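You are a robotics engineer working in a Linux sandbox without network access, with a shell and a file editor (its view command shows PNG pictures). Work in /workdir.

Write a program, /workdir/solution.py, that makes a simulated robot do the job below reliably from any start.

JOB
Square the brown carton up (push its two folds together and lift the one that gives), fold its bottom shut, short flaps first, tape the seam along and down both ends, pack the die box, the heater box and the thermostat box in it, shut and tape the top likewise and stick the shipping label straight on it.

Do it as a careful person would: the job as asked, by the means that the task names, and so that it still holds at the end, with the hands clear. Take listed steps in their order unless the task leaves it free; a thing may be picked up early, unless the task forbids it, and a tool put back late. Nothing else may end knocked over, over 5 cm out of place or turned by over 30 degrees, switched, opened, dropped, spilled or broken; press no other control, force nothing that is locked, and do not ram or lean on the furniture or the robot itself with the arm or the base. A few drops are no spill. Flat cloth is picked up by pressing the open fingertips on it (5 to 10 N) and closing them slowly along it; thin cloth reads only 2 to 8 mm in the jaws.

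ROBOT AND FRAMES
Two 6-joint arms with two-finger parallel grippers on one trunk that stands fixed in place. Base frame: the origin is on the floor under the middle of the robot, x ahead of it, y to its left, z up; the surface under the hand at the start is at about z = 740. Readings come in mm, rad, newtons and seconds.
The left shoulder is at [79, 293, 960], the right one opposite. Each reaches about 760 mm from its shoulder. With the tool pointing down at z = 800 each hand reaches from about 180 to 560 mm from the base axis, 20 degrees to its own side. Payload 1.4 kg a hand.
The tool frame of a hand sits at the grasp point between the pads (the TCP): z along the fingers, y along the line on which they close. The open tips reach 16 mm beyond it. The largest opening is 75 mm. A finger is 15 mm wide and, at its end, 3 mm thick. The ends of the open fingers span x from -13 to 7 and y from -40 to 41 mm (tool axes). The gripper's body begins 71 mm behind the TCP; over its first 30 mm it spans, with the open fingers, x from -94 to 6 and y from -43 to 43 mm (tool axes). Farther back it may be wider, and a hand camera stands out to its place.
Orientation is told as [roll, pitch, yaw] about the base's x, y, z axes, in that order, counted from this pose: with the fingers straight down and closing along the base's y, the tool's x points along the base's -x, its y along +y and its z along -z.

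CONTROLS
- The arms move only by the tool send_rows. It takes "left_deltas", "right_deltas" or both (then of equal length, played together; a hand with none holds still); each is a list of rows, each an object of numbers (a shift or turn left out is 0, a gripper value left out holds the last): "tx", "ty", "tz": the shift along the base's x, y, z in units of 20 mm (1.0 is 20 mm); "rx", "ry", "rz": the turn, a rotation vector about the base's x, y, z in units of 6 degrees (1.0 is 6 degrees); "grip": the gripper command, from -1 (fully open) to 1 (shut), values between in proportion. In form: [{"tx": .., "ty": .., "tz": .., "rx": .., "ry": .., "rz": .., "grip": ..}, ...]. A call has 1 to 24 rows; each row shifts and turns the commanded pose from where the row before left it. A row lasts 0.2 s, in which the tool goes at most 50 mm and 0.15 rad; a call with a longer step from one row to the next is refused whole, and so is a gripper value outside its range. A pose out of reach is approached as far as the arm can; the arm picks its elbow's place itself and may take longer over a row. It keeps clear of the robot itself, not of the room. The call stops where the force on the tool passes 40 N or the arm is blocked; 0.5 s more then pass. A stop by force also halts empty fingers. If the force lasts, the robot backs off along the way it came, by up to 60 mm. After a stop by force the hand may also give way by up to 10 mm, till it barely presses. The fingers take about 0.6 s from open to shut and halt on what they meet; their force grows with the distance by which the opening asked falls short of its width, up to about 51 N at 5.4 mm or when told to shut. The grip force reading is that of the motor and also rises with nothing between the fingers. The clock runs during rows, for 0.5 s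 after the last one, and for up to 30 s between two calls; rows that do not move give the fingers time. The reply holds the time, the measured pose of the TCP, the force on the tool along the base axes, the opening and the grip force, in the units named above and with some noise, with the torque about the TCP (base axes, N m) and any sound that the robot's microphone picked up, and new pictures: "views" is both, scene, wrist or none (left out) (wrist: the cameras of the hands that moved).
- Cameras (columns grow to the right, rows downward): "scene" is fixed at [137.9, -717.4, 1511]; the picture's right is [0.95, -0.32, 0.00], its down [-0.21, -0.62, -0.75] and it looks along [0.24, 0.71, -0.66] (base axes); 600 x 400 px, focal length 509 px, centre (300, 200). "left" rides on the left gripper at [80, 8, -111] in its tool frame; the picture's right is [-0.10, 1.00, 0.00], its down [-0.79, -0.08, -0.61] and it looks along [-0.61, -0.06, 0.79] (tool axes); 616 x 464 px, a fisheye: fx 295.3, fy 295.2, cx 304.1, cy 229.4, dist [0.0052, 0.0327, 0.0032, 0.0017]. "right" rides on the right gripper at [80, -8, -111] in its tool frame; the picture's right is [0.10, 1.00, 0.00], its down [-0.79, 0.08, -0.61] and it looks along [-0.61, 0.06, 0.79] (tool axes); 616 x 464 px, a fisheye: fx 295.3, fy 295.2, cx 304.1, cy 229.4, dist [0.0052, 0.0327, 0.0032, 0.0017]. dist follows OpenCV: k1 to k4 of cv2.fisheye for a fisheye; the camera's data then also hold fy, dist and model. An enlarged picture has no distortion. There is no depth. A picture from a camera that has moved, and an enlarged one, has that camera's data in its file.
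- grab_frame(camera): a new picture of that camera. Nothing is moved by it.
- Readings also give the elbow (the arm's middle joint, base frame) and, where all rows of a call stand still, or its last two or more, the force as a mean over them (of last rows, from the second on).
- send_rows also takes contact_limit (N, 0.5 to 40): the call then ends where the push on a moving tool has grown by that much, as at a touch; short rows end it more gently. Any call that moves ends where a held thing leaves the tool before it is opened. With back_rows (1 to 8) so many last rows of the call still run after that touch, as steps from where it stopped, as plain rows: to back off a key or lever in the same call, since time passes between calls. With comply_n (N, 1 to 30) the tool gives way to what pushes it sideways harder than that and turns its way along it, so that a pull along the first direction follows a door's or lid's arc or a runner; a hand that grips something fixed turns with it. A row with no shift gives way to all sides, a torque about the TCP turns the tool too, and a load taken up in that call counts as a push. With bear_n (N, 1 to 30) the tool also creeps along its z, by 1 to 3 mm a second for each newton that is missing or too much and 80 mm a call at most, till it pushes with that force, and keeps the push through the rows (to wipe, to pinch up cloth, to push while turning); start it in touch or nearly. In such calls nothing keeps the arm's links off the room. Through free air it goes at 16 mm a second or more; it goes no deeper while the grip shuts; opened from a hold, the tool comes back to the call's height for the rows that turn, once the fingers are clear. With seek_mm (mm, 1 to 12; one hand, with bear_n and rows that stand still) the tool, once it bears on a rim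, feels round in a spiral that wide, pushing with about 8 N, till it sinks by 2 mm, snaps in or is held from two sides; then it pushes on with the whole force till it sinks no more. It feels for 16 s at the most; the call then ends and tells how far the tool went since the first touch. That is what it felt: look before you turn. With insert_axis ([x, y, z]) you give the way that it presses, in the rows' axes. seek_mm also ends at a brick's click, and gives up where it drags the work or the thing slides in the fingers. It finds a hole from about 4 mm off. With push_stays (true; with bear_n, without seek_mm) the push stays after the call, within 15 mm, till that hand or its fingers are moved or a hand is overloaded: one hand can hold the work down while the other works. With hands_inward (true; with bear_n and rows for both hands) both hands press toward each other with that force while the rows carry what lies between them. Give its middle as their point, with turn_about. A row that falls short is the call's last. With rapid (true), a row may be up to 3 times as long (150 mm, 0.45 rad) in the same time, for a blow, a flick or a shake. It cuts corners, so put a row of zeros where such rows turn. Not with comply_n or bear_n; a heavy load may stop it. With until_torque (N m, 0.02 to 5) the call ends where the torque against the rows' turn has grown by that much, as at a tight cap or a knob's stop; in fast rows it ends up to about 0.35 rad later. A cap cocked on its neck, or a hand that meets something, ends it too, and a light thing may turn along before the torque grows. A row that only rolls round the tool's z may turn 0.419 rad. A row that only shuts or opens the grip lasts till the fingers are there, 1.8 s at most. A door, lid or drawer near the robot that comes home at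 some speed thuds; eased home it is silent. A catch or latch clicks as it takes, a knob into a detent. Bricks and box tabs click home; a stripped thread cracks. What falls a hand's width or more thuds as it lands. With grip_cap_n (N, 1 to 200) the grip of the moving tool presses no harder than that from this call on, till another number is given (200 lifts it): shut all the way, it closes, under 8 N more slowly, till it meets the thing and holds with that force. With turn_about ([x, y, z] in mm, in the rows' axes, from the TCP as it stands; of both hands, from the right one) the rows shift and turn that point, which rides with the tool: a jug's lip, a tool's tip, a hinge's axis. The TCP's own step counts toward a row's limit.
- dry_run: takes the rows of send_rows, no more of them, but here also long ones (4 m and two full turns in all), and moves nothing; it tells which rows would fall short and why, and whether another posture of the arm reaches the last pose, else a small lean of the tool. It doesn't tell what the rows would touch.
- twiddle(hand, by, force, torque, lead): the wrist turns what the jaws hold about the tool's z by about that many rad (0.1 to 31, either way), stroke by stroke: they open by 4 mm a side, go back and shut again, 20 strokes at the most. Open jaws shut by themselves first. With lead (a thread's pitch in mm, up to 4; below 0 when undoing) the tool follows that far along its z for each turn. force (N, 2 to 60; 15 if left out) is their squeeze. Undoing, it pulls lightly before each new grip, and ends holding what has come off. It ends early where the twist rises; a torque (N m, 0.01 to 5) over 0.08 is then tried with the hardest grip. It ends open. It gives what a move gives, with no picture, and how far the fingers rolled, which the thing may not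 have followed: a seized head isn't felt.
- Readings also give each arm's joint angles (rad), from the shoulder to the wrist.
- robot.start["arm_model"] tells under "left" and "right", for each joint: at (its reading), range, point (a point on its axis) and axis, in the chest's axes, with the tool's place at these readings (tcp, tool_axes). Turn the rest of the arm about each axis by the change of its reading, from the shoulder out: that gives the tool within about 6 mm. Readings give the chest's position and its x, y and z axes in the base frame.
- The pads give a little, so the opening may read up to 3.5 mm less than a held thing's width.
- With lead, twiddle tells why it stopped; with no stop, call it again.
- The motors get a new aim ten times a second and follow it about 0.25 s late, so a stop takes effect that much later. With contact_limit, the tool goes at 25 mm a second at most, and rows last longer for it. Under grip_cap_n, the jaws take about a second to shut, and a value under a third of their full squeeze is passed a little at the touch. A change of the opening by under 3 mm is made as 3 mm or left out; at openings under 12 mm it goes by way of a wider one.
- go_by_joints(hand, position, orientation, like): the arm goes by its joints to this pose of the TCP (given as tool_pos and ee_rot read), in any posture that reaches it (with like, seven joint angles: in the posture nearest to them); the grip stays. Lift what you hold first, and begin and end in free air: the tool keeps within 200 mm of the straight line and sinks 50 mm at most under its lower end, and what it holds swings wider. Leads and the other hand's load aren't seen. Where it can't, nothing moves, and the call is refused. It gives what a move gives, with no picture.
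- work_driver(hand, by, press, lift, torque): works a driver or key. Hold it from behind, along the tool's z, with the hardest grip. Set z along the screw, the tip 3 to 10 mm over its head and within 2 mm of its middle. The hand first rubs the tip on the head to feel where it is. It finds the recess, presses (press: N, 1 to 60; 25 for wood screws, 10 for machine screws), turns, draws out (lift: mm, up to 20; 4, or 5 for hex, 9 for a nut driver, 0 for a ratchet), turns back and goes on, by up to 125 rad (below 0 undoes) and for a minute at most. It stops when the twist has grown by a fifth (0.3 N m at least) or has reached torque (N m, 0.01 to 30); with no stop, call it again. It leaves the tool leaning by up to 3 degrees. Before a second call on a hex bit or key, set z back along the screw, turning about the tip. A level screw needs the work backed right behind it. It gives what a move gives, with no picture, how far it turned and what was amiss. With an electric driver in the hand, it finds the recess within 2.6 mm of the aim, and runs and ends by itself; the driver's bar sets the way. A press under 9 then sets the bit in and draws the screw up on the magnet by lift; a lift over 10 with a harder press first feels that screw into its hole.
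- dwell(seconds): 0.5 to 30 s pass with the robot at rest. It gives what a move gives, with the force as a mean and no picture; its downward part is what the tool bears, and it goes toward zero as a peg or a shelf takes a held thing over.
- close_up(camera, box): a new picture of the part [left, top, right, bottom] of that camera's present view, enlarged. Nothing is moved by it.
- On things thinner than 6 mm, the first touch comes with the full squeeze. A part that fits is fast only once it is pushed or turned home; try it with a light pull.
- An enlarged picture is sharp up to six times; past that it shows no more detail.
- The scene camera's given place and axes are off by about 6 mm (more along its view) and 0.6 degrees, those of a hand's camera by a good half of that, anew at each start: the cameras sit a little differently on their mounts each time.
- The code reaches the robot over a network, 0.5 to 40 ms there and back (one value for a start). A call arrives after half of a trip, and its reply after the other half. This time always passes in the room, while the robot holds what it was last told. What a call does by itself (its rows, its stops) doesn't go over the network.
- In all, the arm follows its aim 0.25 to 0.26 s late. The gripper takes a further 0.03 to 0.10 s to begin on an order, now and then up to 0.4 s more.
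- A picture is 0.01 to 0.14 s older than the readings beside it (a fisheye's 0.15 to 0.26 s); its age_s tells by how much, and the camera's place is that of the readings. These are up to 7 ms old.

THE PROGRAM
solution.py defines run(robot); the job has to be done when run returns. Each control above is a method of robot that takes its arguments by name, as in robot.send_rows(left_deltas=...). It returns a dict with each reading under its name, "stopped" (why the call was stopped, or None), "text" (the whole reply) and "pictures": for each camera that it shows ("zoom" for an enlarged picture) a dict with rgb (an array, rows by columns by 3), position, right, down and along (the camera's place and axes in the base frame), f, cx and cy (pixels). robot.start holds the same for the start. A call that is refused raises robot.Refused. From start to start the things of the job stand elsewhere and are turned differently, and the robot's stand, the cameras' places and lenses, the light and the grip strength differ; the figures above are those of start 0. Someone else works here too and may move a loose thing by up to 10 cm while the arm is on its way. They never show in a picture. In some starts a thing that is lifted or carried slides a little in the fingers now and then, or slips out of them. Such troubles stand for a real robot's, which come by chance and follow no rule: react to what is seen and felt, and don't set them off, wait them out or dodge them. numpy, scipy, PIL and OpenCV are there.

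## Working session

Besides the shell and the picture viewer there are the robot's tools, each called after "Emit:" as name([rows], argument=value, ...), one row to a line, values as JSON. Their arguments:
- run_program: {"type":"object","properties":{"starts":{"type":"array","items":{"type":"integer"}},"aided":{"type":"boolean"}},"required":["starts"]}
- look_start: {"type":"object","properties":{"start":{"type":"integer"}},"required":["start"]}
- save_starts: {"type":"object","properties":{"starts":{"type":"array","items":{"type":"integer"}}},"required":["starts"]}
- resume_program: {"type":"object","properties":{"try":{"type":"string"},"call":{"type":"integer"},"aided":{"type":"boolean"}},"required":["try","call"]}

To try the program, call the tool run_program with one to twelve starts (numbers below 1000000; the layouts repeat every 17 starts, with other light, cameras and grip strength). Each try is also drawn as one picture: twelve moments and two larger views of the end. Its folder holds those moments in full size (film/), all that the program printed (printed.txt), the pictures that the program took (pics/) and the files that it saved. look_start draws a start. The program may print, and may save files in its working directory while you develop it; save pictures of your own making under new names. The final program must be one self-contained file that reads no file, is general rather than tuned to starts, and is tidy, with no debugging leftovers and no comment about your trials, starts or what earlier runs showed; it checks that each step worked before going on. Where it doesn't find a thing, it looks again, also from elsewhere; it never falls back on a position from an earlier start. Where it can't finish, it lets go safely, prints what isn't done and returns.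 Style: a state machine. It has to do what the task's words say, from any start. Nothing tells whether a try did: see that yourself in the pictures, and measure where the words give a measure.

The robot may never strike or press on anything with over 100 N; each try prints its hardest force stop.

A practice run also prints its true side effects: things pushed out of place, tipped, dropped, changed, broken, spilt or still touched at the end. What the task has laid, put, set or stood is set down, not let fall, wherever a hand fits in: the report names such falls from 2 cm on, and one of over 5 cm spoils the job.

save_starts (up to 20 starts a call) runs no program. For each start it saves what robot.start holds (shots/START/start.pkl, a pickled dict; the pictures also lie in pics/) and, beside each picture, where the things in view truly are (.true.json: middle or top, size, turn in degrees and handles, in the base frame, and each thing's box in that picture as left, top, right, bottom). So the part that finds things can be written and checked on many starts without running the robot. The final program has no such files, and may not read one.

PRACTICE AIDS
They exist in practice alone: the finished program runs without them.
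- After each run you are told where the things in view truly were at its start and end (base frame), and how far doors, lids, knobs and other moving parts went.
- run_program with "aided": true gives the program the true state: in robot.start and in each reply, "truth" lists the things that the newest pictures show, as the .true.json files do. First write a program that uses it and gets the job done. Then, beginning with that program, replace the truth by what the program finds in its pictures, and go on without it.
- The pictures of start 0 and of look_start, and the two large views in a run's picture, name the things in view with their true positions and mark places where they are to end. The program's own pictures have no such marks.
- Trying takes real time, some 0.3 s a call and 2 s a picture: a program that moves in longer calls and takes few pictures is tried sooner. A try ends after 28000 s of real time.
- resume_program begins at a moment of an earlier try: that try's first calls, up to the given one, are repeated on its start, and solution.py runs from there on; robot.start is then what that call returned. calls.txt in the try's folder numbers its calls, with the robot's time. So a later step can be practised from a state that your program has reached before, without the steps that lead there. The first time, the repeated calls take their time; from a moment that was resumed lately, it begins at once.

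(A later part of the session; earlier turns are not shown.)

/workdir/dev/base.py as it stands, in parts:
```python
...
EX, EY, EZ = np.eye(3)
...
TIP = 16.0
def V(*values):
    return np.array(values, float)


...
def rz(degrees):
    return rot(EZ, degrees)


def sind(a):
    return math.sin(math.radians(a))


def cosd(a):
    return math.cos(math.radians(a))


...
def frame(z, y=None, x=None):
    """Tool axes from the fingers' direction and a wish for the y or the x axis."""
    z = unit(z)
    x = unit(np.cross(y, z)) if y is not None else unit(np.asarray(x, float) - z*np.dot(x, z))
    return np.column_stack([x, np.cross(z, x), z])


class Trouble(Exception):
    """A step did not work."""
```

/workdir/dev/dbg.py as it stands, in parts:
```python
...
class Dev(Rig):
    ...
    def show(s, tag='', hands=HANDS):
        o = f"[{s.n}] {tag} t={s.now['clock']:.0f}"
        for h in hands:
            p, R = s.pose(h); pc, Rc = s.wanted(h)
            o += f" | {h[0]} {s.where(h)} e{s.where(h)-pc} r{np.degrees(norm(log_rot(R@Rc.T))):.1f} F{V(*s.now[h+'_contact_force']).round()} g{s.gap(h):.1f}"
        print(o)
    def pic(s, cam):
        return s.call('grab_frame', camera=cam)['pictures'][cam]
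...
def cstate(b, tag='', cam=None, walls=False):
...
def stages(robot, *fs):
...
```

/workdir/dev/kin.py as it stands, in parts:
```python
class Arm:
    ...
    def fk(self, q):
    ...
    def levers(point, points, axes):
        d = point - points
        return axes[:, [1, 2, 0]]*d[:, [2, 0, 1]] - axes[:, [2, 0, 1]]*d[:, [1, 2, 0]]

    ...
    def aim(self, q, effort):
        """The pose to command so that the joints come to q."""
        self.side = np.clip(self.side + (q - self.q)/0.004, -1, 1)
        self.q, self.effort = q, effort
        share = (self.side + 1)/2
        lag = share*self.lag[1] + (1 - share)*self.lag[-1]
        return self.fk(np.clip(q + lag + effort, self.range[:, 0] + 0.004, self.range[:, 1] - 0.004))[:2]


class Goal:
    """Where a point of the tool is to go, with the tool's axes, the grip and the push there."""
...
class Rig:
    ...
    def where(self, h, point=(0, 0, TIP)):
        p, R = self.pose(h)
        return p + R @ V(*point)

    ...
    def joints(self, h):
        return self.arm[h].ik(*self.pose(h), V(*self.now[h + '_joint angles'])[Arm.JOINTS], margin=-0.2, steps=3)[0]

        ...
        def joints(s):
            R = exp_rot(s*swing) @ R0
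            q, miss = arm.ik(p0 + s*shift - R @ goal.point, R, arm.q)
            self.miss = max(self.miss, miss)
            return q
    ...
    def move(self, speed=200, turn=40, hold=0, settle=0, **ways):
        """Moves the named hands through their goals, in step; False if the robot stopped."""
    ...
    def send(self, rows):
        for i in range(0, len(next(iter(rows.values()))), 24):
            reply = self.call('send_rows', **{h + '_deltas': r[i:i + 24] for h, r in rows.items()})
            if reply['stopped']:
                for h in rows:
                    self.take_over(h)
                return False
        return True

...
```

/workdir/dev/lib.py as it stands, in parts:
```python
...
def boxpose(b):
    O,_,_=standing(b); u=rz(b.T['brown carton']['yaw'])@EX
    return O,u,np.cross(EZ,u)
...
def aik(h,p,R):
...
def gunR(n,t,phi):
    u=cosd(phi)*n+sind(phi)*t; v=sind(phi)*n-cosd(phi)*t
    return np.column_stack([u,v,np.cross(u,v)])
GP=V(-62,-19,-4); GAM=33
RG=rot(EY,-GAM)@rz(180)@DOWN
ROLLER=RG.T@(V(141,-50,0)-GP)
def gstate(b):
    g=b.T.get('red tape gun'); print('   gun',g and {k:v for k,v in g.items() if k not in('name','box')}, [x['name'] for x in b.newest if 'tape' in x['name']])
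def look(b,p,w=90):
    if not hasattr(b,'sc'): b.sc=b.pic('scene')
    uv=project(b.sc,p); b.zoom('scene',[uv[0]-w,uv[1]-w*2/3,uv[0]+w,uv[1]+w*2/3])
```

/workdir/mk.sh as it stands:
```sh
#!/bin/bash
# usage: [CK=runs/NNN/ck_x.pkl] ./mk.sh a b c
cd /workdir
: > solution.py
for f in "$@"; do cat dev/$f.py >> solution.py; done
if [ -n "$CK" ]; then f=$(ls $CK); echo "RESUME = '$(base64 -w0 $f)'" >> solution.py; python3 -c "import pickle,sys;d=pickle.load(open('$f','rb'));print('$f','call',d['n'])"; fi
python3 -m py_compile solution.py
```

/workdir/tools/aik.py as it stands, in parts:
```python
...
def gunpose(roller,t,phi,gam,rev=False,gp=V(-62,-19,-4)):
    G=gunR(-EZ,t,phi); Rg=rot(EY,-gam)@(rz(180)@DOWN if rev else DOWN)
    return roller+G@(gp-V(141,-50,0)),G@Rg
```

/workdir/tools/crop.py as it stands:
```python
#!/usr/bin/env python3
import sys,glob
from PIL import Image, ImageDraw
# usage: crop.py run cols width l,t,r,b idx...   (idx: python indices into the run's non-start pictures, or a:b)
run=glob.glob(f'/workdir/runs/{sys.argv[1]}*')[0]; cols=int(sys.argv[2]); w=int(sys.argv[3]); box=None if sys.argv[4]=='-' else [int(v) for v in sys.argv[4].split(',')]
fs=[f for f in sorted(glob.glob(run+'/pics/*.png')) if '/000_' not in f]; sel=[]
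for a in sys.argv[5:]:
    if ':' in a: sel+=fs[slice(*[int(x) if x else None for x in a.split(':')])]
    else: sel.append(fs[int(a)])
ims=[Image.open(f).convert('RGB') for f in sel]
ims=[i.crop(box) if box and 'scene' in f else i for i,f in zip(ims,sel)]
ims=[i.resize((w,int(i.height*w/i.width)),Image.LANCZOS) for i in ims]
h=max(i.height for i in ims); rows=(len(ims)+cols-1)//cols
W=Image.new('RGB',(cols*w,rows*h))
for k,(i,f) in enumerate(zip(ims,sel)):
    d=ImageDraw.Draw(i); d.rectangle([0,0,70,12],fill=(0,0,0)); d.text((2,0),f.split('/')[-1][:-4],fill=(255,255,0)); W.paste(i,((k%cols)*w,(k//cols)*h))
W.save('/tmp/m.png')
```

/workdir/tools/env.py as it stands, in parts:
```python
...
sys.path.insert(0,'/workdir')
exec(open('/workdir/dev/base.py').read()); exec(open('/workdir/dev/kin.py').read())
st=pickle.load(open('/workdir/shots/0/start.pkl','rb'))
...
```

```bash
cd /workdir && head -22 runs/042*/printed.txt | cut -c1-330; python3 tools/crop.py 042 3 520 - 2:
```

```text
   gun {'centre': [386.0, -501.0, 769.0], 'size': [307.0, 125.0, 58.0], 'yaw': 12.0, 'tilt': 0, 'foot_top_z': [740.0, 798.0], 'handles': [[299.0, -538.0, 769.0]]} []
[225] grip t=249 | r [ 327.8 -530.6  748.8] e[-1.5  1.9 -0.2] r0.4 F[ 0. -1.  2.] g21.8
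[226] turned t=253 | r [ 372.  -561.6  750.4] e[2.7 2.  1.4] r0.5 F[ 0. -1. -3.] g21.8
   gun {'centre': [392.0, -499.0, 769.0], 'size': [307.0, 125.0, 58.0], 'yaw': 58.0, 'tilt': 0, 'foot_top_z': [740.0, 798.0], 'handles': [[356.0, -588.0, 769.0]]} ['red tape gun']
[233] grip t=267 | r [ 381.8 -552.3  752.9] e[1.9 1.9 1.3] r1.7 F[-4.  0.  6.] g21.8
[235] IK MISS 10
[235] lift t=270 | r [ 389.3 -551.8  951.4] e[9.1 0.2 3. ] r2.9 F[ 2. -3. -4.] g21.8
   gun {'centre': [404.0, -498.0, 962.0], 'size': [307.0, 125.0, 58.0], 'yaw': 56.0, 'tilt': 6, 'foot_top_z': [927.0, 998.0], 'handles': [[366.0, -585.0, 964.0]]} ['red tape gun']
== CK gunup call 236
margin 60.41801582336358 [ 24.8 -16.7 114.6  15.4  77.5 -55.3] [-56.3  41.3  64.   85.7  59.5  64. ]
   gun {'centre': [477.0, -149.0, 1100.0], 'size': [307.0, 125.0, 58.0], 'yaw': -25.0, 'tilt': 91, 'foot_top_z': [949.0, 1252.0], 'handles': [[406.0, -115.0, 1153.0]]} ['red tape gun']
[ 540.2 -177.6  969.1] [ 538.2 -186.6  954. ]
[242] over t=283 | l [339.3 -86.9 988.2] e[-1.  -1.1 -0.8] r0.5 F[ 1. -3.  0.] g65.6 | r [ 442.7 -115.  1128.6] e[-0.4  3.9 15.1] r2.2 F[ 2.  0. -2.] g21.8
[243] pressed t=285 | l [322.9 -65.9 895.7] e[-17.4  19.9 -21.3] r8.6 F[-6.  2. 25.] g65.6 | r [ 442.5 -115.  1128.4] e[-0.6  3.9 14.9] r2.2 F[ 2.  0. -3.] g21.8
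[244]  C[422.0, -162.0, 861.0] yaw-9.0 tilt90 kb=48 kw=92 fb=44 ft=0 lb=88 lt=0 lw=88 rb=88 rw=88
== CK held call 244
[248] want -145 -55 roller [-161.3    2.9  -37.3] F [3.2, -0.9, 0.7] T [-0.13, -0.04, -0.02]
   gun {'centre': [523.0, -105.0, 1006.0], 'size': [307.0, 125.0, 58.0], 'yaw': -9.0, 'tilt': 90, 'foot_top_z': [858.0, 1154.0], 'handles': [[442.0, -92.0, 1055.0]]} ['red tape gun']
[251] want -116 -55 roller [-131.8    4.2  -29.8] F [5.6, -0.9, 0.0] T [-0.12, -0.5, -0.05]
   gun {'centre': [494.0, -101.0, 1014.0], 'size': [307.0, 125.0, 58.0], 'yaw': -9.0, 'tilt': 92, 'foot_top_z': [866.0, 1162.0], 'handles': [[413.0, -87.0, 1062.0]]} ['red tape gun']
[252]  C[422.0, -162.0, 861.0] yaw-9.0 tilt90 kb=35 kw=92 fb=65 ft=0 lb=89 lt=0 lw=88 rb=88 rw=88
[253] want -116 -25 roller [-118.1    3.3  -12.9] F [4.6, -0.8, -4.8] T [-0.04, -0.41, -0.04]
```

View /tmp/m.png

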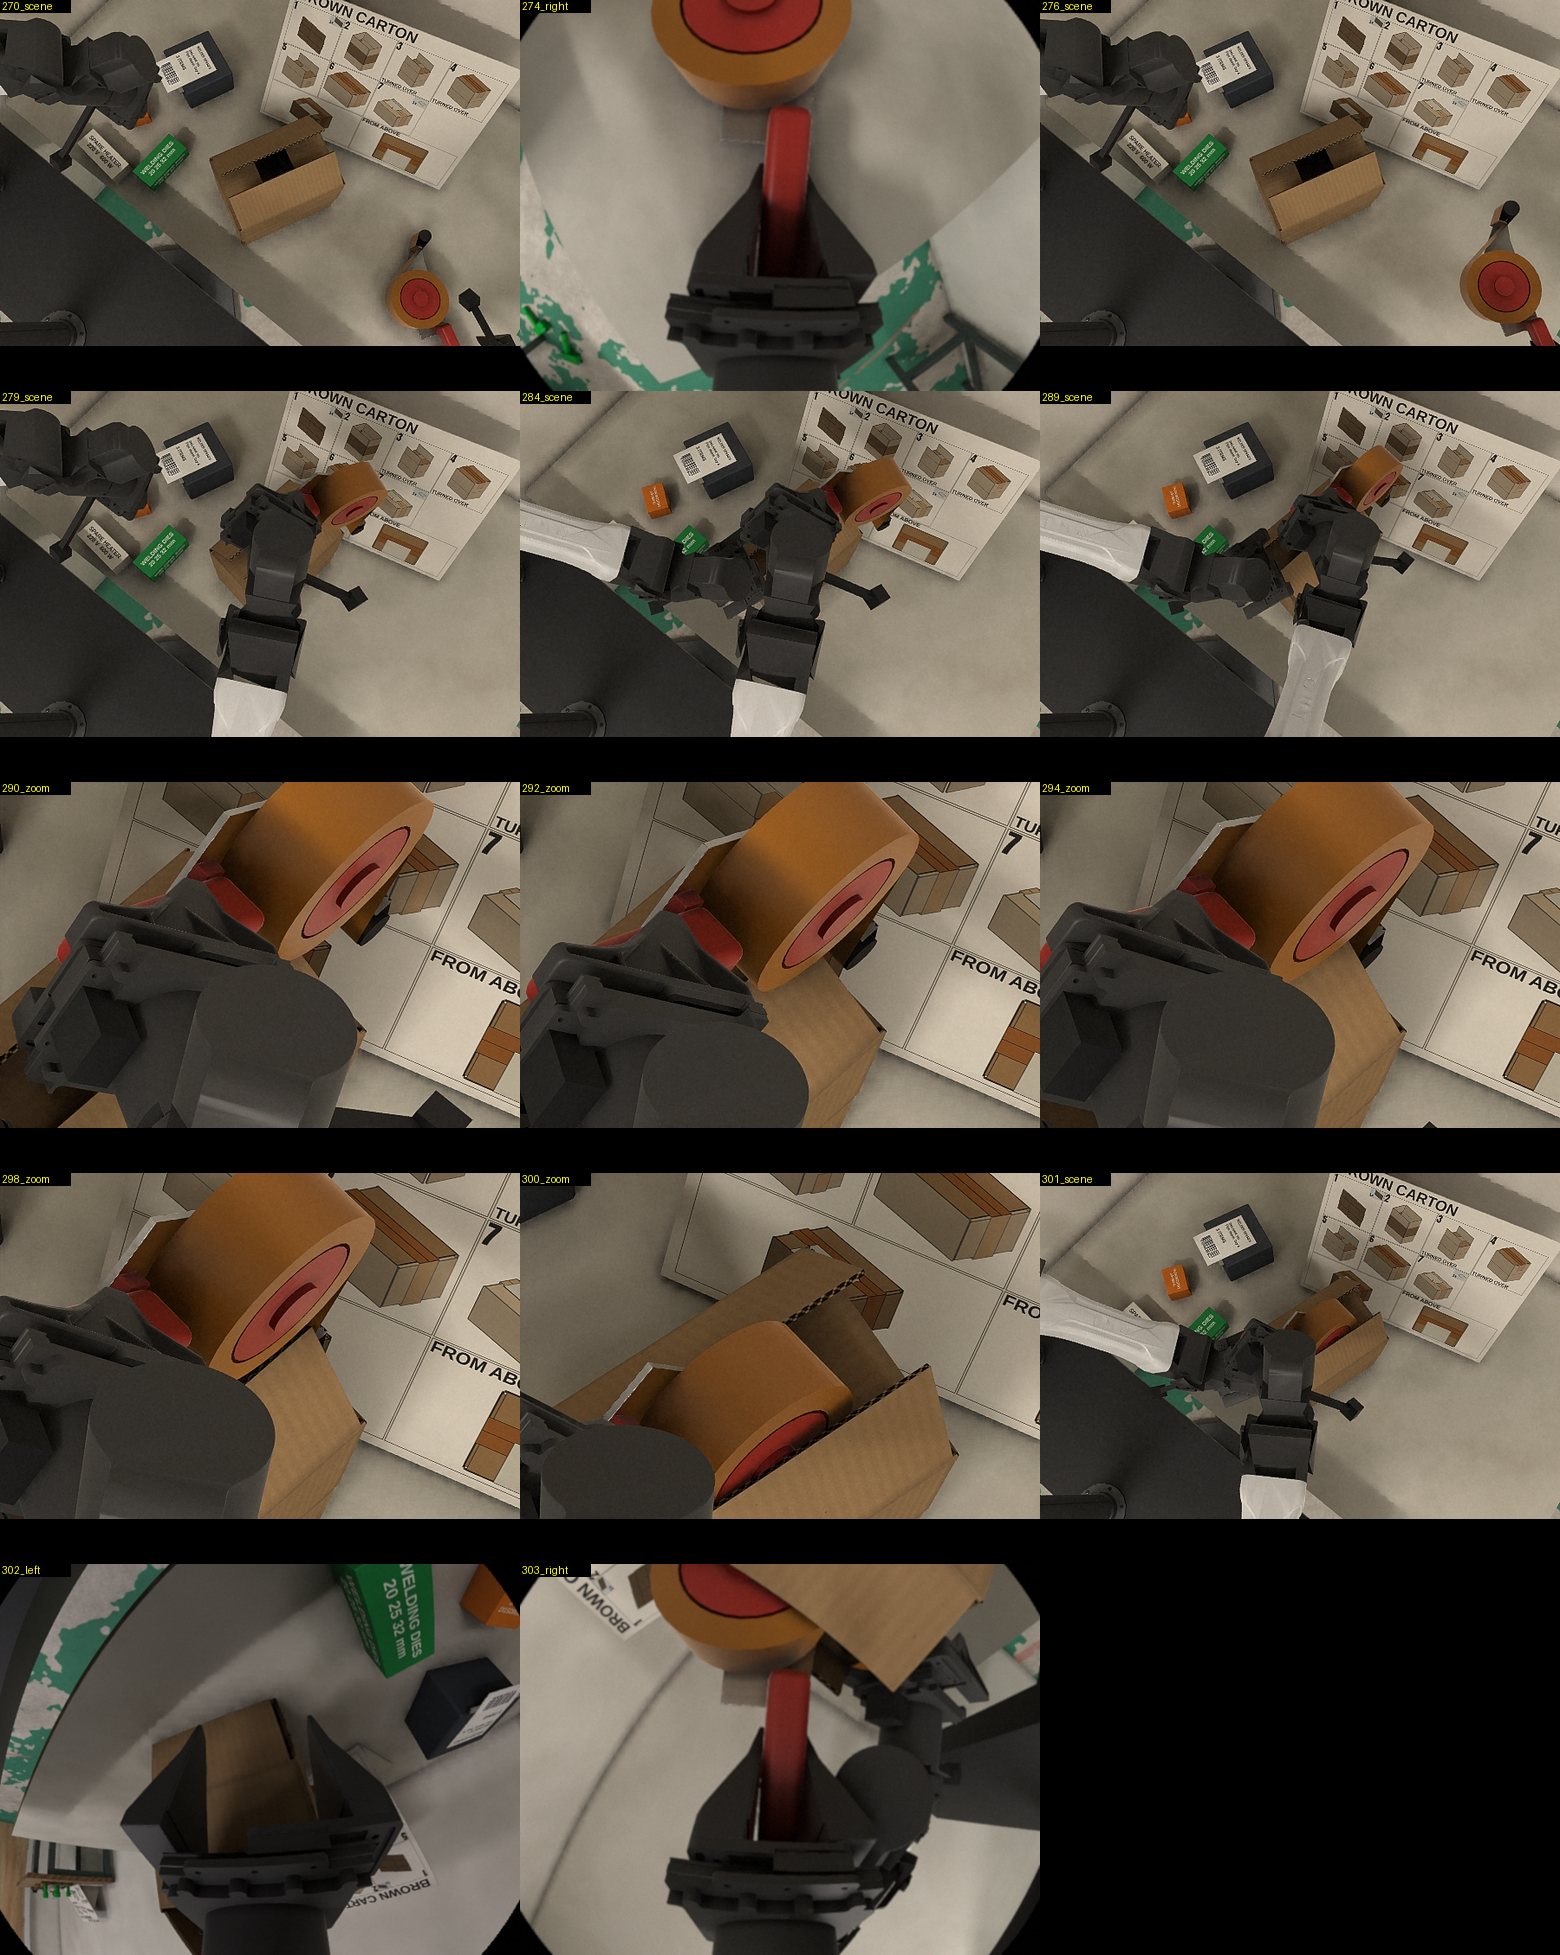

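```bash
cd /workdir && cat runs/014*/printed.txt | cut -c1-250 | head -20; cat runs/016*/printed.txt | cut -c1-250 | head -8
```

```text
[6] at t=7 | r [ 425.9 -468.1  753.1] e[-0.1  0.6 -0.5] r0.4 F[ 2. -1. -1.] g52.9
[7] grip t=9 | r [ 424.9 -467.2  752.7] e[-1.1  1.6 -1. ] r0.7 F[2. 1. 1.] g21.8
[9] lift t=11 | r [ 424.6 -467.5  899.6] e[-1.4  1.3 -4.1] r0.5 F[-0.  0. -5.] g21.8
{'name': 'red tape gun', 'centre': [474.0, -449.0, 914.0], 'size': [307.0, 125.0, 58.0], 'yaw': 1.0, 'tilt': 1, 'foot_top_z': [884.0, 944.0], 'handles': [[381.0, -467.0, 914.0]]} [-0.1, 0.31, -0.06]
[11] roller [ 491.4 -156.4  856.6] want [ 500.  -150.   865.5] F [3.6, -0.9, -3.0] gap 21.8
[15] roller [ 502.  -151.9  786. ] want [ 500.  -150.   785.5] F [1.0, -0.3, -4.5] gap 21.8
[17] roller [ 501.7 -148.8  766.1] want [ 500.  -150.   760.5] F [-0.2, -0.8, 2.8] gap 21.8
[19] roller [ 467.3 -147.6  768. ] want [ 460.  -150.   760.5] F [3.3, -0.8, -0.5] gap 21.8
[21] roller [ 402.7 -146.7  767.7] want [ 400.  -150.   760.5] F [2.8, -2.1, -0.1] gap 21.8
[23] roller [ 374.4 -152.2  793. ] want [ 380.  -150.   795.5] F [0.0, -0.3, -6.0] gap 21.8
[25] roller [ 373.3 -152.4  819.4] want [ 380.  -150.   825.5] F [0.8, 0.1, -6.5] gap 21.8
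[5] phi -35 roller [ 509.1 -140.5  797. ] want [ 500.  -150.   785.5] F [2.9, -1.1, -4.7] T [0.0, 0.24, 0.06] gap 21.8
[9] phi -35 roller [409.2 -37.5 798.1] want [400.  -40.  787.5] F [0.0, 0.3, -1.9] T [0.0, 0.2, -0.01] gap 21.8
[10] phi -35 roller [391.1 -45.3 763.4] want [400.  -40.  758.5] F [-0.8, -0.7, 7.1] T [-0.22, -0.42, -0.06] gap 21.8
[11] IK MISS 14
[11] phi -35 roller [339.5 -64.3 764.2] want [340.  -40.  758.5] F [2.1, 2.0, 2.3] T [0.21, -0.47, 0.02] gap 21.8
   gun ([294.0, -60.0, 905.0], -3.0, 85) ['red tape gun'] [368.0, -74.0, 742.0]
[13] phi -35 roller [391.9 -40.3 764.1] want [400.  -40.  758.5] F [-2.3, 0.2, 3.4] T [0.01, -0.32, 0.0] gap 21.8
   gun ([346.0, -40.0, 906.0], 0.0, 88) ['red tape gun'] [368.0, -74.0, 742.0]
```

```bash
cd /workdir && cat >> dev/lib.py <<'E'
def learn(b,h,gain=0.8,rigid=None,point=(0,0,TIP)):
    arm=b.arm[h]; q=arm.q; err=q-b.joints(h)
    if rigid is not None:
        p,R,pts,ax=arm.fk(q); J=arm.levers(p+R@V(*point),pts,ax).T
        w=(J.T@rigid)/arm.STIFFNESS
        err=err-w*(rigid@J@err)/(rigid@J@w)
    arm.bias=getattr(arm,'bias',np.zeros(6))+gain*err
E
python3 - <<'E'
s=open('/workdir/dev/kin.py').read()
s=s.replace("np.clip(q + lag + effort,","np.clip(q + lag + effort + getattr(self,'bias',0),")
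open('/workdir/dev/kin.py','w').write(s)
E
cat > dev/e20.py <<'E'
def gunup(b,S): pass
def held(b,S):
    b.arm['right'].load=(3.0,RG.T@(V(30,0,0)-GP))
    O,u,v=boxpose(b); T=O+53*EZ; t=-u
    R=frame(u-EZ,y=v)
    p=T-150*t+40*EZ; Rr=gunR(-EZ,t,-45)@RG
    q,m=aik('right',p-Rr@ROLLER,Rr)
    b.move(right=Goal(q=q,point=ROLLER),turn=25,speed=150); print(b.where('right',ROLLER),p)
    b.move(left=Goal(T+65*t+75*EZ,R,-0.75),settle=2); b.show('over')
    for z,F in ((38,1),(28,3),(18,5),(9,7),(3,8),(2,8)):
        b.move(left=Goal(T+65*t+z*EZ,push=-F*EZ),speed=50); b.show('press',['left']); cstate(b,cam='scene'); learn(b,'left')
    b.move(left=Goal(push=-14*EZ),hold=2); b.show('firm',['left']); cstate(b,cam='scene')
def taped(b,S):
    O,u,v=boxpose(b); T=O+53*EZ; t=-u; S['T']=T; S['t']=t
    def go(a,z,push=None,phi=-45,**kw):
        b.move(right=Goal(T+a*t+z*EZ,gunR(-EZ,t,phi)@RG,push=push,point=ROLLER),**kw)
        d=b.where('right',ROLLER)-T
        print(f'[{b.n}] want',a,z,'roller',V(d@t,d@v,d[2]),'F',b.now['right_contact_force'],'T',b.now['right_ft_torque'])
    go(-145,-55); learn(b,'right'); go(-135,-55); learn(b,'right'); look(b,T-100*t-20*EZ); gstate(b)
    go(-116,-55,3*t,speed=30,hold=3); look(b,T-100*t-20*EZ); gstate(b); cstate(b)
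    go(-116,-25,3*t,speed=30); look(b,T-100*t-20*EZ); gstate(b)
    go(-116,0,3*t,speed=30)
    go(-113,9,2*t-2*EZ,speed=30)
    go(-104,12,-5*EZ,speed=30); look(b,T-100*t-20*EZ)
    go(-70,12,-6*EZ,speed=30); look(b,T-80*t-20*EZ); gstate(b); cstate(b,cam='scene'); b.pic('right')
def run(robot): stages(robot,gunup,held,taped)
E
CK=runs/042*/ck_gunup.pkl ./mk.sh base kin cam dbg lib e20
```

```text
runs/042_start7/ck_gunup.pkl call 236
```

Emit:
resume_program(try="042_start7", call=236, aided=true)

```text
start 7: the program ran to its end; ended at 301 s after 36 calls; force stops 0; side effects: sc carton left bottom is still touched; sc gun is still touched; picture: runs/043_start7/film.png
truly, at the start (base frame, mm): brown carton middle [395.0, -84.0, 742.0], turned -103.0 degrees; die box middle [309.0, 111.0, 760.0], turned -2.0 degrees; brown carton inside top [351.0, -74.0, 813.0], turned -103.0 degrees; heater box middle [246.0, 216.0, 758.0], turned -96.0 degrees; thermostat box middle [367.0, 236.0, 759.0], turned -125.0 degrees; shipping label middle [493.0, 194.0, 815.0], turned -114.0 degrees; label feeder middle [517.0, 184.0, 777.0], turned -114.0 degrees; brown carton left bottom flap middle [321.0, -36.0, 748.0], turned to 0.0 degrees (shut 90.0, open 0.0); brown carton front bottom flap middle [310.0, -65.0, 742.0], turned to 0.0 degrees (shut 90.0, open 0.0); brown carton left wall middle [401.0, -55.0, 748.0], turned to 2.0 degrees (shut 90.0, open 0.0); brown carton back bottom flap middle [280.0, -201.0, 751.0], turned to 0.0 degrees (shut 90.0, open 0.0); brown carton back wall middle [364.0, -220.0, 751.0], turned to 178.0 degrees (shut 90.0, open 0.0); brown carton left top flap middle [482.0, -73.0, 748.0], turned to 0.0 degrees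 (shut 90.0, open 0.0); brown carton front top flap middle [479.0, -103.0, 742.0], turned to 0.0 degrees (shut 90.0, open 0.0); brown carton back top flap middle [448.0, -239.0, 751.0], turned to 0.0 degrees (shut 90.0, open 0.0); leaflet middle [675.0, -159.0, 873.0], turned -77.0 degrees
truly, at the end (base frame, mm): brown carton middle [451.0, -171.0, 861.0], turned 0.0 degrees; die box middle [309.0, 111.0, 760.0], turned -2.0 degrees; brown carton inside top [451.0, -99.0, 906.0], turned 0.0 degrees; heater box middle [246.0, 216.0, 758.0], turned -96.0 degrees; thermostat box middle [367.0, 236.0, 759.0], turned -125.0 degrees; shipping label middle [493.0, 194.0, 815.0], turned -114.0 degrees; brown carton left bottom flap middle [388.0, -100.0, 908.0], turned to 90.4 degrees (shut 90.0, open 0.0); brown carton left wall middle [353.0, -98.0, 861.0], turned to 87.2 degrees (shut 90.0, open 0.0); red tape gun middle [442.0, -124.0, 1053.0], turned 1.0 degrees; brown carton back bottom flap middle [458.0, -63.0, 912.0], turned to 90.4 degrees (shut 90.0, open 0.0); brown carton front bottom flap middle [451.0, -160.0, 946.0], turned to 17.7 degrees (shut 90.0, open 0.0); brown carton left top flap middle [353.0, -98.0, 779.0], turned to 0.0 degrees (shut 90.0, open 0.0); brown carton back wall middle [458.0, -27.0, 861.0], turned to 92.8 degrees (shut 90.0, open 0.0); brown carton right bottom flap middle [521.0, -97.0, 904.0], turned to 96.9 degrees (shut 90.0, open 0.0); brown carton back top flap middle [458.0, -27.0, 775.0], turned to -0.7 degrees (shut 90.0, open 0.0); brown carton front top flap middle [451.0, -169.0, 775.0], turned to 1.7 degrees (shut 90.0, open 0.0)
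truly, parts that move: brown carton left bottom flap turns from 90 (shut) to 0 (open) degrees: 0 at the start, 0 to 90.4 on the way, 90.4 at the end; brown carton front bottom flap turns from 90 (shut) to 0 (open) degrees: 0 at the start, 0 to 86.7 on the way, 17.7 at the end; brown carton left wall turns from 90 (shut) to 0 (open) degrees: 2 at the start, 2 to 88.3 on the way, 87.2 at the end; brown carton back bottom flap turns from 90 (shut) to 0 (open) degrees: 0 at the start, 0 to 90.4 on the way, 90.4 at the end; brown carton back wall turns from 90 (shut) to 0 (open) degrees: 178 at the start, 91.7 to 178 on the way, 92.8 at the end; brown carton left top flap turns from 90 (shut) to 0 (open) degrees: 0 at the start, 0 to 0 on the way, 0 at the end; brown carton front top flap turns from 90 (shut) to 0 (open) degrees: 0 at the start, 0 to 2.1 on the way, 1.7 at the end; brown carton back top flap turns from 90 (shut) to 0 (open) degrees: 0 at the start, -0.7 to 0.7 on the way, -0.7 at the end
6
[250]  C[450.0, -170.0, 861.0] yaw-1.0 tilt90 kb=78 kt=-0 kw=92 fb=44 ft=1 lb=88 lt=0 lw=88 rb=89
[251] press t=288 | l [345.3 -87.4 914.3] e[-1.2  1.5 -2.7] r1.2 F[-3.  1.  9.] g65.6
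[252]  C[450.0, -170.0, 861.0] yaw-1.0 tilt90 kb=87 kt=-0 kw=93 fb=44 ft=1 lb=89 lt=0 lw=87 rb=90
[253] press t=289 | l [345.4 -87.6 914.2] e[-1.1  1.3 -1.8] r1.1 F[-3.  2.  9.] g65.6
[254]  C[450.0, -171.0, 861.0] yaw0.0 tilt90 kb=87 kt=-0 kw=93 fb=44 ft=1 lb=89 lt=0 lw=87 rb=90
[255] firm t=290 | l [345.1 -87.1 912.1] e[-1.5  1.9 -3.9] r1.3 F[-5.  2. 17.] g65.6
[256]  C[450.0, -171.0, 861.0] yaw0.0 tilt90 kb=88 kt=-1 kw=93 fb=44 ft=2 lb=89 lt=0 lw=87 rb=90
== CK held call 256
[257] want -145 -55 roller [-179.4  -32.7  -37.6] F [0.1, -1.8, -3.0] T [-0.11, -0.05, -0.21]
[258] want -135 -55 roller [-164.5  -13.1  -13.2] F [4.8, -1.6, -0.3] T [-0.18, -0.32, -0.27]
   gun {'centre': [506.0, -142.0, 1026.0], 'size': [307.0, 125.0, 58.0], 'yaw': -3.0, 'tilt': 89, 'foot_top_z': [883.0, 1169.0], 'handles': [[421.0, -138.0, 1069.0]]} ['red tape gun']
[261] want -116 -55 roller [-145.2    3.4  -19.7] F [9.4, -0.5, 0.6] T [-0.04, -1.14, -0.35]
   gun {'centre': [492.0, -132.0, 1024.0], 'size': [307.0, 125.0, 58.0], 'yaw': -1.0, 'tilt': 90, 'foot_top_z': [882.0, 1166.0], 'handles': [[407.0, -130.0, 1067.0]]} ['red tape gun']
[262]  C[450.0, -171.0, 861.0] yaw0.0 tilt90 kb=88 kt=-1 kw=93 fb=87 ft=2 lb=90 lt=0 lw=87 rb=90
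[263] want -116 -25 roller [-129.9   15.6    4.7] F [3.5, -2.0, -1.6] T [-0.14, -0.96, -0.21]
   gun {'centre': [480.0, -124.0, 1050.0], 'size': [307.0, 125.0, 58.0], 'yaw': 1.0, 'tilt': 91, 'foot_top_z': [904.0, 1195.0], 'handles': [[397.0, -125.0, 1095.0]]} ['red tape gun']
[265] want -116 0 roller [-105.    17.     6.9] F [1.2, -2.9, -0.2] T [-0.46, -0.64, -0.3]
[266] want -113 9 roller [-96.3  16.5   6.4] F [0.9, -1.4, -0.2] T [-0.4, -0.66, -0.2]
[267] want -104 12 roller [-85.5  15.6   3.5] F [1.5, -2.0, 3.5] T [-0.41, -0.8, -0.13]
[269] TEXT ['right hand out of reach, approached as far as the arm can: row 3 (row 3: the arm would meet the other arm; short by 7.0 mm and 0.017 rad)']
[269] want -70 12 roller [-75.3  14.7  -1.7] F [4.2, -1.9, 3.8] T [-0.11, -0.88, -0.11]
   gun {'centre': [442.0, -124.0, 1053.0], 'size': [307.0, 125.0, 58.0], 'yaw': 1.0, 'tilt': 90, 'foot_top_z': [899.0, 1207.0], 'handles': [[365.0, -125.0, 1108.0]]} ['red tape gun']
[271]  C[451.0, -171.0, 861.0] yaw0.0 tilt90 kb=90 kt=-1 kw=93 fb=18 ft=2 lb=90 lt=0 lw=87 rb=97
== CK taped call 272
```

```bash
cd /workdir && head -18 runs/043*/printed.txt | cut -c1-230; python3 tools/crop.py 043 4 400 - -9:
```

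```text
[ 525.2 -181.7  948. ] [ 538.2 -186.6  954. ]
[239] TEXT ['left hand out of reach, approached as far as the arm can: row 5 (row 5: the arm would meet the other arm; short by 39.0 mm and 0.122 rad)']
[242] over t=283 | l [336.2 -68.1 978.4] e[-10.4  20.8 -10.6] r5.2 F[-2.  2. -0.] g65.6 | r [ 437.1 -116.  1111.8] e[-6.   2.8 -1.7] r1.9 F[ 2.  0. -3.] g21.8
[243] TEXT ['the left forearm leant on something, up to 4 N']
[243] press t=285 | l [332.6 -63.7 933.3] e[-13.9  25.3 -18.7] r5.9 F[-1.  0.  3.] g65.6
[244]  C[428.0, -158.0, 861.0] yaw-5.0 tilt90 kb=53 kt=1 kw=92 fb=44 ft=1 lb=88 lt=0 lw=88 rb=88
[245] press t=286 | l [339.  -75.2 930. ] e[ -7.5  13.8 -12. ] r3.1 F[-2.  1.  4.] g65.6
[246]  C[441.0, -166.0, 861.0] yaw-3.0 tilt90 kb=58 kt=0 kw=92 fb=44 ft=1 lb=88 lt=0 lw=88 rb=88
[247] press t=286 | l [343.8 -84.2 924.7] e[-2.8  4.8 -7.3] r1.8 F[-2.  1.  6.] g65.6
[248]  C[450.0, -170.0, 861.0] yaw-1.0 tilt90 kb=67 kt=-0 kw=92 fb=44 ft=1 lb=88 lt=0 lw=88 rb=89
[249] press t=287 | l [344.2 -85.4 918.9] e[-2.4  3.6 -4.1] r1.5 F[-2.  1.  7.] g65.6
[250]  C[450.0, -170.0, 861.0] yaw-1.0 tilt90 kb=78 kt=-0 kw=92 fb=44 ft=1 lb=88 lt=0 lw=88 rb=89
[251] press t=288 | l [345.3 -87.4 914.3] e[-1.2  1.5 -2.7] r1.2 F[-3.  1.  9.] g65.6
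[252]  C[450.0, -170.0, 861.0] yaw-1.0 tilt90 kb=87 kt=-0 kw=93 fb=44 ft=1 lb=89 lt=0 lw=87 rb=90
[253] press t=289 | l [345.4 -87.6 914.2] e[-1.1  1.3 -1.8] r1.1 F[-3.  2.  9.] g65.6
[254]  C[450.0, -171.0, 861.0] yaw0.0 tilt90 kb=87 kt=-0 kw=93 fb=44 ft=1 lb=89 lt=0 lw=87 rb=90
[255] firm t=290 | l [345.1 -87.1 912.1] e[-1.5  1.9 -3.9] r1.3 F[-5.  2. 17.] g65.6
[256]  C[450.0, -171.0, 861.0] yaw0.0 tilt90 kb=88 kt=-1 kw=93 fb=44 ft=2 lb=89 lt=0 lw=87 rb=90
```

View /tmp/m.png

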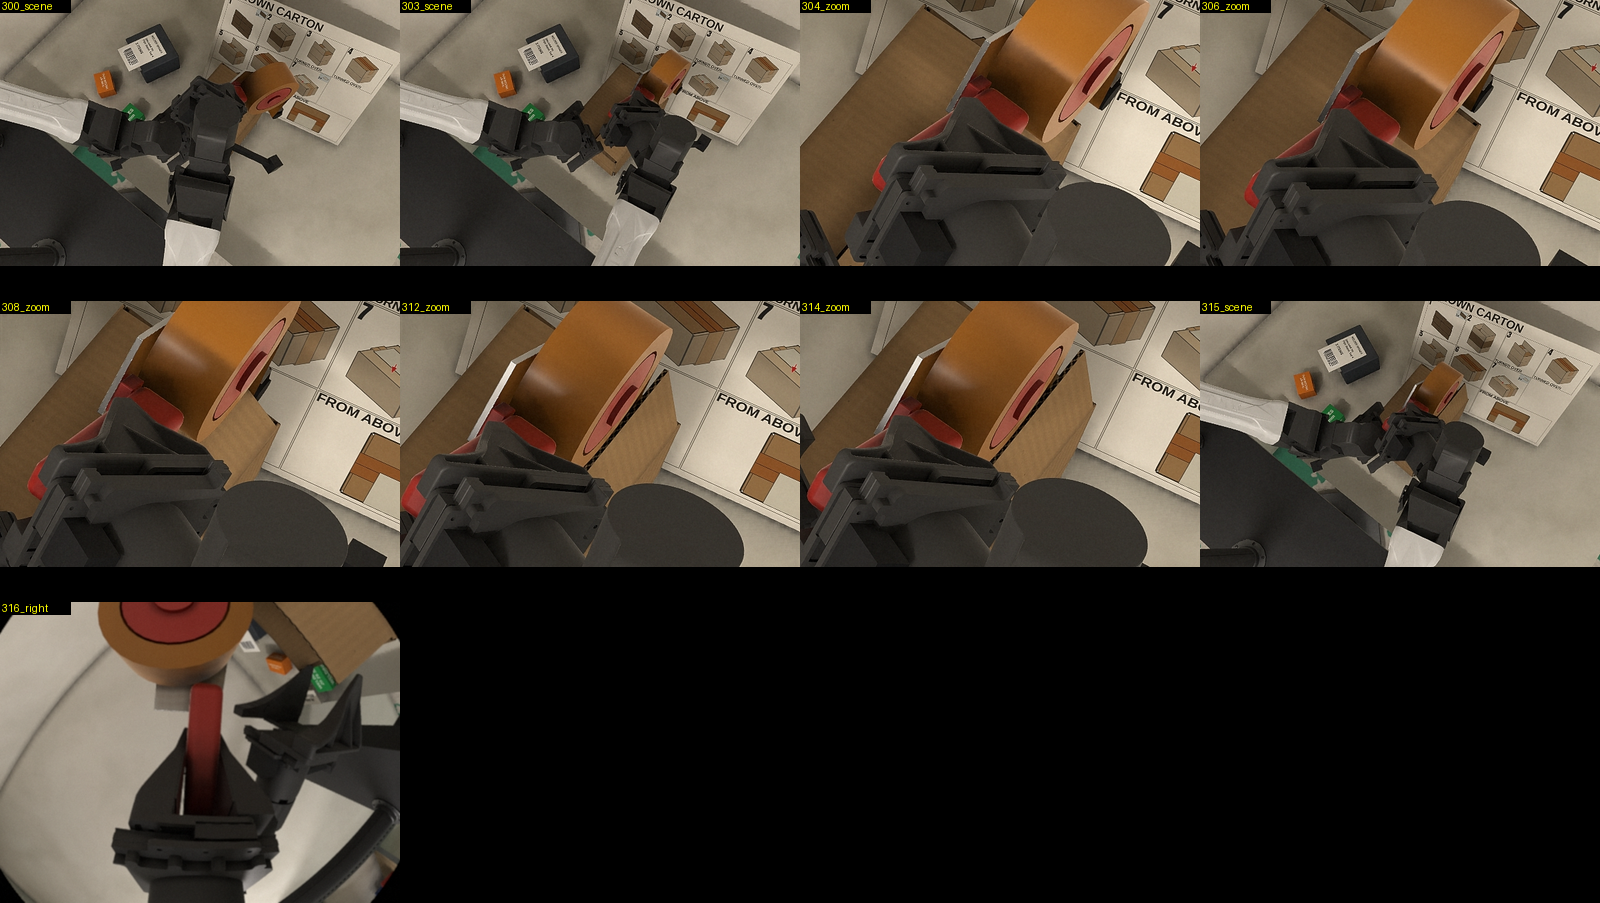

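```bash
cd /workdir && python3 - <<'E'
s=open('/workdir/dev/kin.py').read()
s=s.replace("            if reply['stopped']:\n","            if reply['stopped'] or 'out of reach' in reply['text']:\n")
open('/workdir/dev/kin.py','w').write(s)
E
cat > /tmp/s1.py <<'E'
exec(open('/workdir/tools/aik.py').read())
def passm(C,hd,gam,rev,phis,top):
    t=rz(hd)@EX; worst=(99,None)
    pts=[(-140,-55,phis[0]),(-140,30,phis[0]),(0,12,phis[0]),(118,10,phis[1]),(120,-55,phis[1]),(120,-55,phis[1]+35)]
    for k,(a,z,phi) in enumerate(pts):
        p,R=gunpose(V(C[0],C[1],top+z)+a*t,t,phi,gam,rev)
        q,m,W,el,w4=aik('right',p,R)
        if m.min()<worst[0]: worst=(m.min(),f'{int(m.argmin())+1}p{k}')
    return worst
for C in ((400,-120),(340,-140)):
  print('C',C)
  for gam,p0 in ((20,-10),(33,-10),(42,-10),(33,-25),(33,5)):
    o=f'g{gam:3d} p{p0}: '
    for hd in (105,120,135,150,165,180):
        w=min(passm(C,hd,gam,1,(p0,-50),top) for top in (914,846))
        o+=f'{hd}:{w[0]:4.0f}j{w[1]} '
    print(o)
E
python3 /tmp/s1.py
cat > dev/e20.py <<'E'
def gunup(b,S): pass
def held(b,S):
    b.arm['right'].load=(3.0,RG.T@(V(30,0,0)-GP))
    O,u,v=boxpose(b); T=O+53*EZ; t=-u
    R=frame(sind(35)*u-cosd(35)*EZ,y=v)
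    b.move(left=Goal(T+60*t+70*EZ,R,-0.85),settle=2); b.show('over')
    for z,F in ((38,0.5),(28,2),(18,4),(9,6),(3,7),(2,7)):
        b.move(left=Goal(T+60*t+z*EZ,push=-F*EZ),speed=50); b.show('press',['left']); cstate(b,cam='scene'); learn(b,'left')
    b.move(left=Goal(push=-12*EZ),hold=2); b.show('firm',['left']); cstate(b,cam='scene')
def taped(b,S):
    O,u,v=boxpose(b); T=O+53*EZ; t=-u; S['T']=T; S['t']=t
    p=T-160*t+40*EZ; Rr=gunR(-EZ,t,-15)@RG
    q,m=aik('right',p-Rr@ROLLER,Rr); print('margin',m)
    b.move(right=Goal(q=q,point=ROLLER),turn=25,speed=150); print(b.where('right',ROLLER),p)
    def go(a,z,push=None,phi=-15,**kw):
        ok=b.move(right=Goal(T+a*t+z*EZ,gunR(-EZ,t,phi)@RG,push=push,point=ROLLER),**kw)
        d=b.where('right',ROLLER)-T
        print(f'[{b.n}] want',a,z,'roller',V(d@t,d@v,d[2]),'F',b.now['right_contact_force'],'T',b.now['right_ft_torque'])
        if not ok: raise Trouble('stop')
    go(-150,-50); learn(b,'right'); go(-135,-50); look(b,T-100*t-20*EZ); gstate(b)
    go(-116,-50,3*t,speed=30,hold=3); look(b,T-100*t-20*EZ); gstate(b); cstate(b)
    go(-116,-25,3*t,speed=30); look(b,T-100*t-20*EZ); gstate(b)
    go(-116,0,3*t,speed=30)
    go(-113,9,2*t-2*EZ,speed=30)
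    go(-104,12,-5*EZ,speed=30); look(b,T-100*t-20*EZ)
    go(-60,12,-6*EZ,speed=30); look(b,T-80*t-20*EZ); gstate(b); cstate(b,cam='scene'); b.pic('right')
def run(robot): stages(robot,gunup,held,taped)
E
CK=runs/042*/ck_gunup.pkl ./mk.sh base kin cam dbg lib e20
```

```text
C (400, -120)
g 20 p-10: 105:  17j5p4 120:  24j5p4 135:  30j3p5 150:  16j3p4 165:  -1j3p4 180: -41j3p1 
g 33 p-10: 105: -46j3p3 120:  22j5p4 135:  27j5p4 150:  28j3p1 165: -18j3p1 180: -60j3p1 
g 42 p-10: 105: -90j3p3 120:  -1j4p3 135:  26j4p1 150:   6j3p1 165: -39j3p1 180: -73j3p1 
g 33 p-25: 105: -46j3p3 120:  22j5p4 135:  27j5p4 150:  30j3p4 165:  11j3p4 180:   3j3p4 
g 33 p5: 105: -46j3p3 120:  22j5p4 135:  18j3p1 150: -43j3p1 165: -94j3p1 180:-142j3p1 
C (340, -140)
g 20 p-10: 105:  13j5p4 120:  17j5p4 135:  21j5p4 150:  17j3p4 165:   3j3p4 180:  -2j4p1 
g 33 p-10: 105: -37j3p3 120:  15j4p3 135:  21j5p4 150:  23j5p4 165:  16j4p1 180: -19j3p1 
g 42 p-10: 105: -72j3p3 120: -14j4p3 135:  13j4p3 150:  19j4p1 165:   4j4p1 180: -31j3p1 
g 33 p-25: 105: -37j3p3 120:  15j4p3 135:  21j5p4 150:  23j5p4 165:  18j3p4 180:  10j4p3 
g 33 p5: 105: -37j3p3 120:  15j4p3 135:  21j5p4 150:   4j4p1 165: -52j3p1 180: -96j3p1 
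runs/042_start7/ck_gunup.pkl call 236
```

Emit:
resume_program(try="042_start7", call=236, aided=true)

```text
start 7: the program ran to its end; ended at 300 s after 34 calls; force stops 0; side effects: sc carton back bottom is still touched; sc carton front bottom is still touched; sc gun is still touched; picture: runs/044_start7/film.png
truly, at the start (base frame, mm): brown carton middle [395.0, -84.0, 742.0], turned -103.0 degrees; die box middle [309.0, 111.0, 760.0], turned -2.0 degrees; brown carton inside top [351.0, -74.0, 813.0], turned -103.0 degrees; heater box middle [246.0, 216.0, 758.0], turned -96.0 degrees; thermostat box middle [367.0, 236.0, 759.0], turned -125.0 degrees; shipping label middle [493.0, 194.0, 815.0], turned -114.0 degrees; label feeder middle [517.0, 184.0, 777.0], turned -114.0 degrees; brown carton left bottom flap middle [321.0, -36.0, 748.0], turned to 0.0 degrees (shut 90.0, open 0.0); brown carton front bottom flap middle [310.0, -65.0, 742.0], turned to 0.0 degrees (shut 90.0, open 0.0); brown carton left wall middle [401.0, -55.0, 748.0], turned to 2.0 degrees (shut 90.0, open 0.0); brown carton back bottom flap middle [280.0, -201.0, 751.0], turned to 0.0 degrees (shut 90.0, open 0.0); brown carton back wall middle [364.0, -220.0, 751.0], turned to 178.0 degrees (shut 90.0, open 0.0); brown carton left top flap middle [482.0, -73.0, 748.0], turned to 0.0 degrees (shut 90.0, open 0.0); brown carton front top flap middle [479.0, -103.0, 742.0], turned to 0.0 degrees (shut 90.0, open 0.0); brown carton back top flap middle [448.0, -239.0, 751.0], turned to 0.0 degrees (shut 90.0, open 0.0); leaflet middle [675.0, -159.0, 873.0], turned -77.0 degrees
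truly, at the end (base frame, mm): brown carton middle [379.0, -172.0, 861.0], turned -24.0 degrees; die box middle [309.0, 111.0, 760.0], turned -2.0 degrees; brown carton inside top [409.0, -106.0, 906.0], turned -24.0 degrees; heater box middle [246.0, 216.0, 758.0], turned -96.0 degrees; thermostat box middle [367.0, 236.0, 759.0], turned -125.0 degrees; shipping label middle [493.0, 194.0, 815.0], turned -114.0 degrees; brown carton left bottom flap middle [351.0, -82.0, 908.0], turned to 90.0 degrees (shut 90.0, open 0.0); brown carton front bottom flap middle [394.0, -139.0, 912.0], turned to 90.3 degrees (shut 90.0, open 0.0); brown carton left wall middle [319.0, -66.0, 861.0], turned to 87.2 degrees (shut 90.0, open 0.0); brown carton back bottom flap middle [430.0, -76.0, 912.0], turned to 90.3 degrees (shut 90.0, open 0.0); red tape gun middle [469.0, -156.0, 1076.0], turned -37.0 degrees; brown carton back wall middle [445.0, -44.0, 861.0], turned to 92.8 degrees (shut 90.0, open 0.0); brown carton right bottom flap middle [473.0, -133.0, 908.0], turned to 90.0 degrees (shut 90.0, open 0.0); brown carton left top flap middle [319.0, -66.0, 779.0], turned to 0.0 degrees (shut 90.0, open 0.0); brown carton front top flap middle [379.0, -173.0, 775.0], turned to -2.7 degrees (shut 90.0, open 0.0); brown carton right wall middle [505.0, -150.0, 861.0], turned to 87.2 degrees (shut 90.0, open 0.0)
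truly, parts that move: brown carton left bottom flap turns from 90 (shut) to 0 (open) degrees: 0 at the start, 0 to 90 on the way, 90 at the end; brown carton front bottom flap turns from 90 (shut) to 0 (open) degrees: 0 at the start, 0 to 90.3 on the way, 90.3 at the end; brown carton left wall turns from 90 (shut) to 0 (open) degrees: 2 at the start, 2 to 88.3 on the way, 87.2 at the end; brown carton back bottom flap turns from 90 (shut) to 0 (open) degrees: 0 at the start, 0 to 90.3 on the way, 90.3 at the end; brown carton back wall turns from 90 (shut) to 0 (open) degrees: 178 at the start, 91.7 to 178 on the way, 92.8 at the end; brown carton left top flap turns from 90 (shut) to 0 (open) degrees: 0 at the start, 0 to 0 on the way, 0 at the end; brown carton front top flap turns from 90 (shut) to 0 (open) degrees: 0 at the start, -3.3 to 2.1 on the way, -2.7 at the end; brown carton back top flap turns from 90 (shut) to 0 (open) degrees: 0 at the start, 0 to 0.5 on the way, 0.5 at the end
 [352.7 -94.3 926.6] e[ 1.6 -3.   3.6] r0.6 F[-1.  0. 11.] g69.3
[246]  C[371.0, -179.0, 861.0] yaw-27.0 tilt90 kb=78 kw=92 fb=73 ft=0 lb=89 lt=0 lw=88 rb=89 rw=88
[247] press t=277 | l [352.4 -94.7 918.8] e[ 1.4 -3.5  1.8] r1.0 F[-3.  1. 12.] g69.1
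[248]  C[371.0, -179.0, 861.0] yaw-27.0 tilt90 kb=88 kw=92 fb=84 ft=0 lb=90 lt=0 lw=88 rb=90 rw=88
[249] press t=277 | l [352.6 -94.3 917.9] e[ 1.6 -3.1  1.9] r1.0 F[-2. -0. 12.] g69.1
[250]  C[371.0, -179.0, 861.0] yaw-27.0 tilt90 kb=89 kw=92 fb=86 ft=0 lb=90 lt=0 lw=88 rb=90 rw=88
[251] firm t=279 | l [351.6 -92.9 915.1] e[ 0.5 -1.6 -0.9] r0.3 F[-2. -0. 17.] g69.1
[252]  C[371.0, -179.0, 861.0] yaw-27.0 tilt90 kb=90 kw=92 fb=88 ft=0 lb=90 lt=0 lw=88 rb=90 rw=88
== CK held call 252
margin 23.571293701582448
[ 541.4 -182.7  950.6] [ 548.1 -189.1  954. ]
[255] want -150 -50 roller [-126.4  -11.1  -68.7] F [4.0, -0.9, -3.2] T [0.13, 0.18, 0.01]
[256] want -135 -50 roller [-135.9    4.9  -41.5] F [1.9, -0.4, -1.5] T [0.05, 0.18, -0.03]
   gun {'centre': [534.0, -183.0, 1022.0], 'size': [307.0, 125.0, 58.0], 'yaw': -32.0, 'tilt': 89, 'foot_top_z': [856.0, 1187.0], 'handles': [[497.0, -162.0, 1106.0]]} ['red tape gun']
[259] want -116 -50 roller [-117.2    7.1  -41.6] F [6.2, -1.5, -2.3] T [-0.17, -0.31, 0.06]
   gun {'centre': [518.0, -175.0, 1020.0], 'size': [307.0, 125.0, 58.0], 'yaw': -32.0, 'tilt': 89, 'foot_top_z': [854.0, 1185.0], 'handles': [[481.0, -153.0, 1105.0]]} ['red tape gun']
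[260]  C[380.0, -171.0, 861.0] yaw-24.0 tilt90 kb=90 kw=93 fb=90 ft=-3 lb=90 lt=0 lw=87 rb=90 rw=87
[261] want -116 -25 roller [-116.5    4.7  -28.3] F [-0.2, -2.8, -7.2] T [-0.15, -0.54, 0.13]
   gun {'centre': [520.0, -176.0, 1034.0], 'size': [307.0, 125.0, 58.0], 'yaw': -36.0, 'tilt': 88, 'foot_top_z': [868.0, 1199.0], 'handles': [[485.0, -153.0, 1120.0]]} ['red tape gun']
[263] want -116 0 roller [-116.2    4.    -1.6] F [-0.9, -1.0, -5.4] T [-0.15, -0.44, 0.06]
[264] want -113 9 roller [-114.5    1.7    2.2] F [-1.8, -1.9, -5.5] T [-0.09, -0.37, 0.02]
[265] want -104 12 roller [-109.9   -9.8    7.2] F [4.4, -1.0, 0.5] T [0.0, -0.28, 0.05]
[267] want -60 12 roller [-68.2  -2.5  13.4] F [2.6, 0.1, 1.4] T [-0.03, -0.01, 0.03]
   gun {'centre': [469.0, -156.0, 1076.0], 'size': [307.0, 125.0, 58.0], 'yaw': -37.0, 'tilt': 87, 'foot_top_z': [910.0, 1242.0], 'handles': [[433.0, -131.0, 1160.0]]} ['red tape gun']
[269]  C[379.0, -172.0, 861.0] yaw-24.0 tilt90 kb=90 kw=93 fb=90 ft=-3 lb=90 lt=0 lw=87 rb=90 rw=87
== CK taped call 270
```

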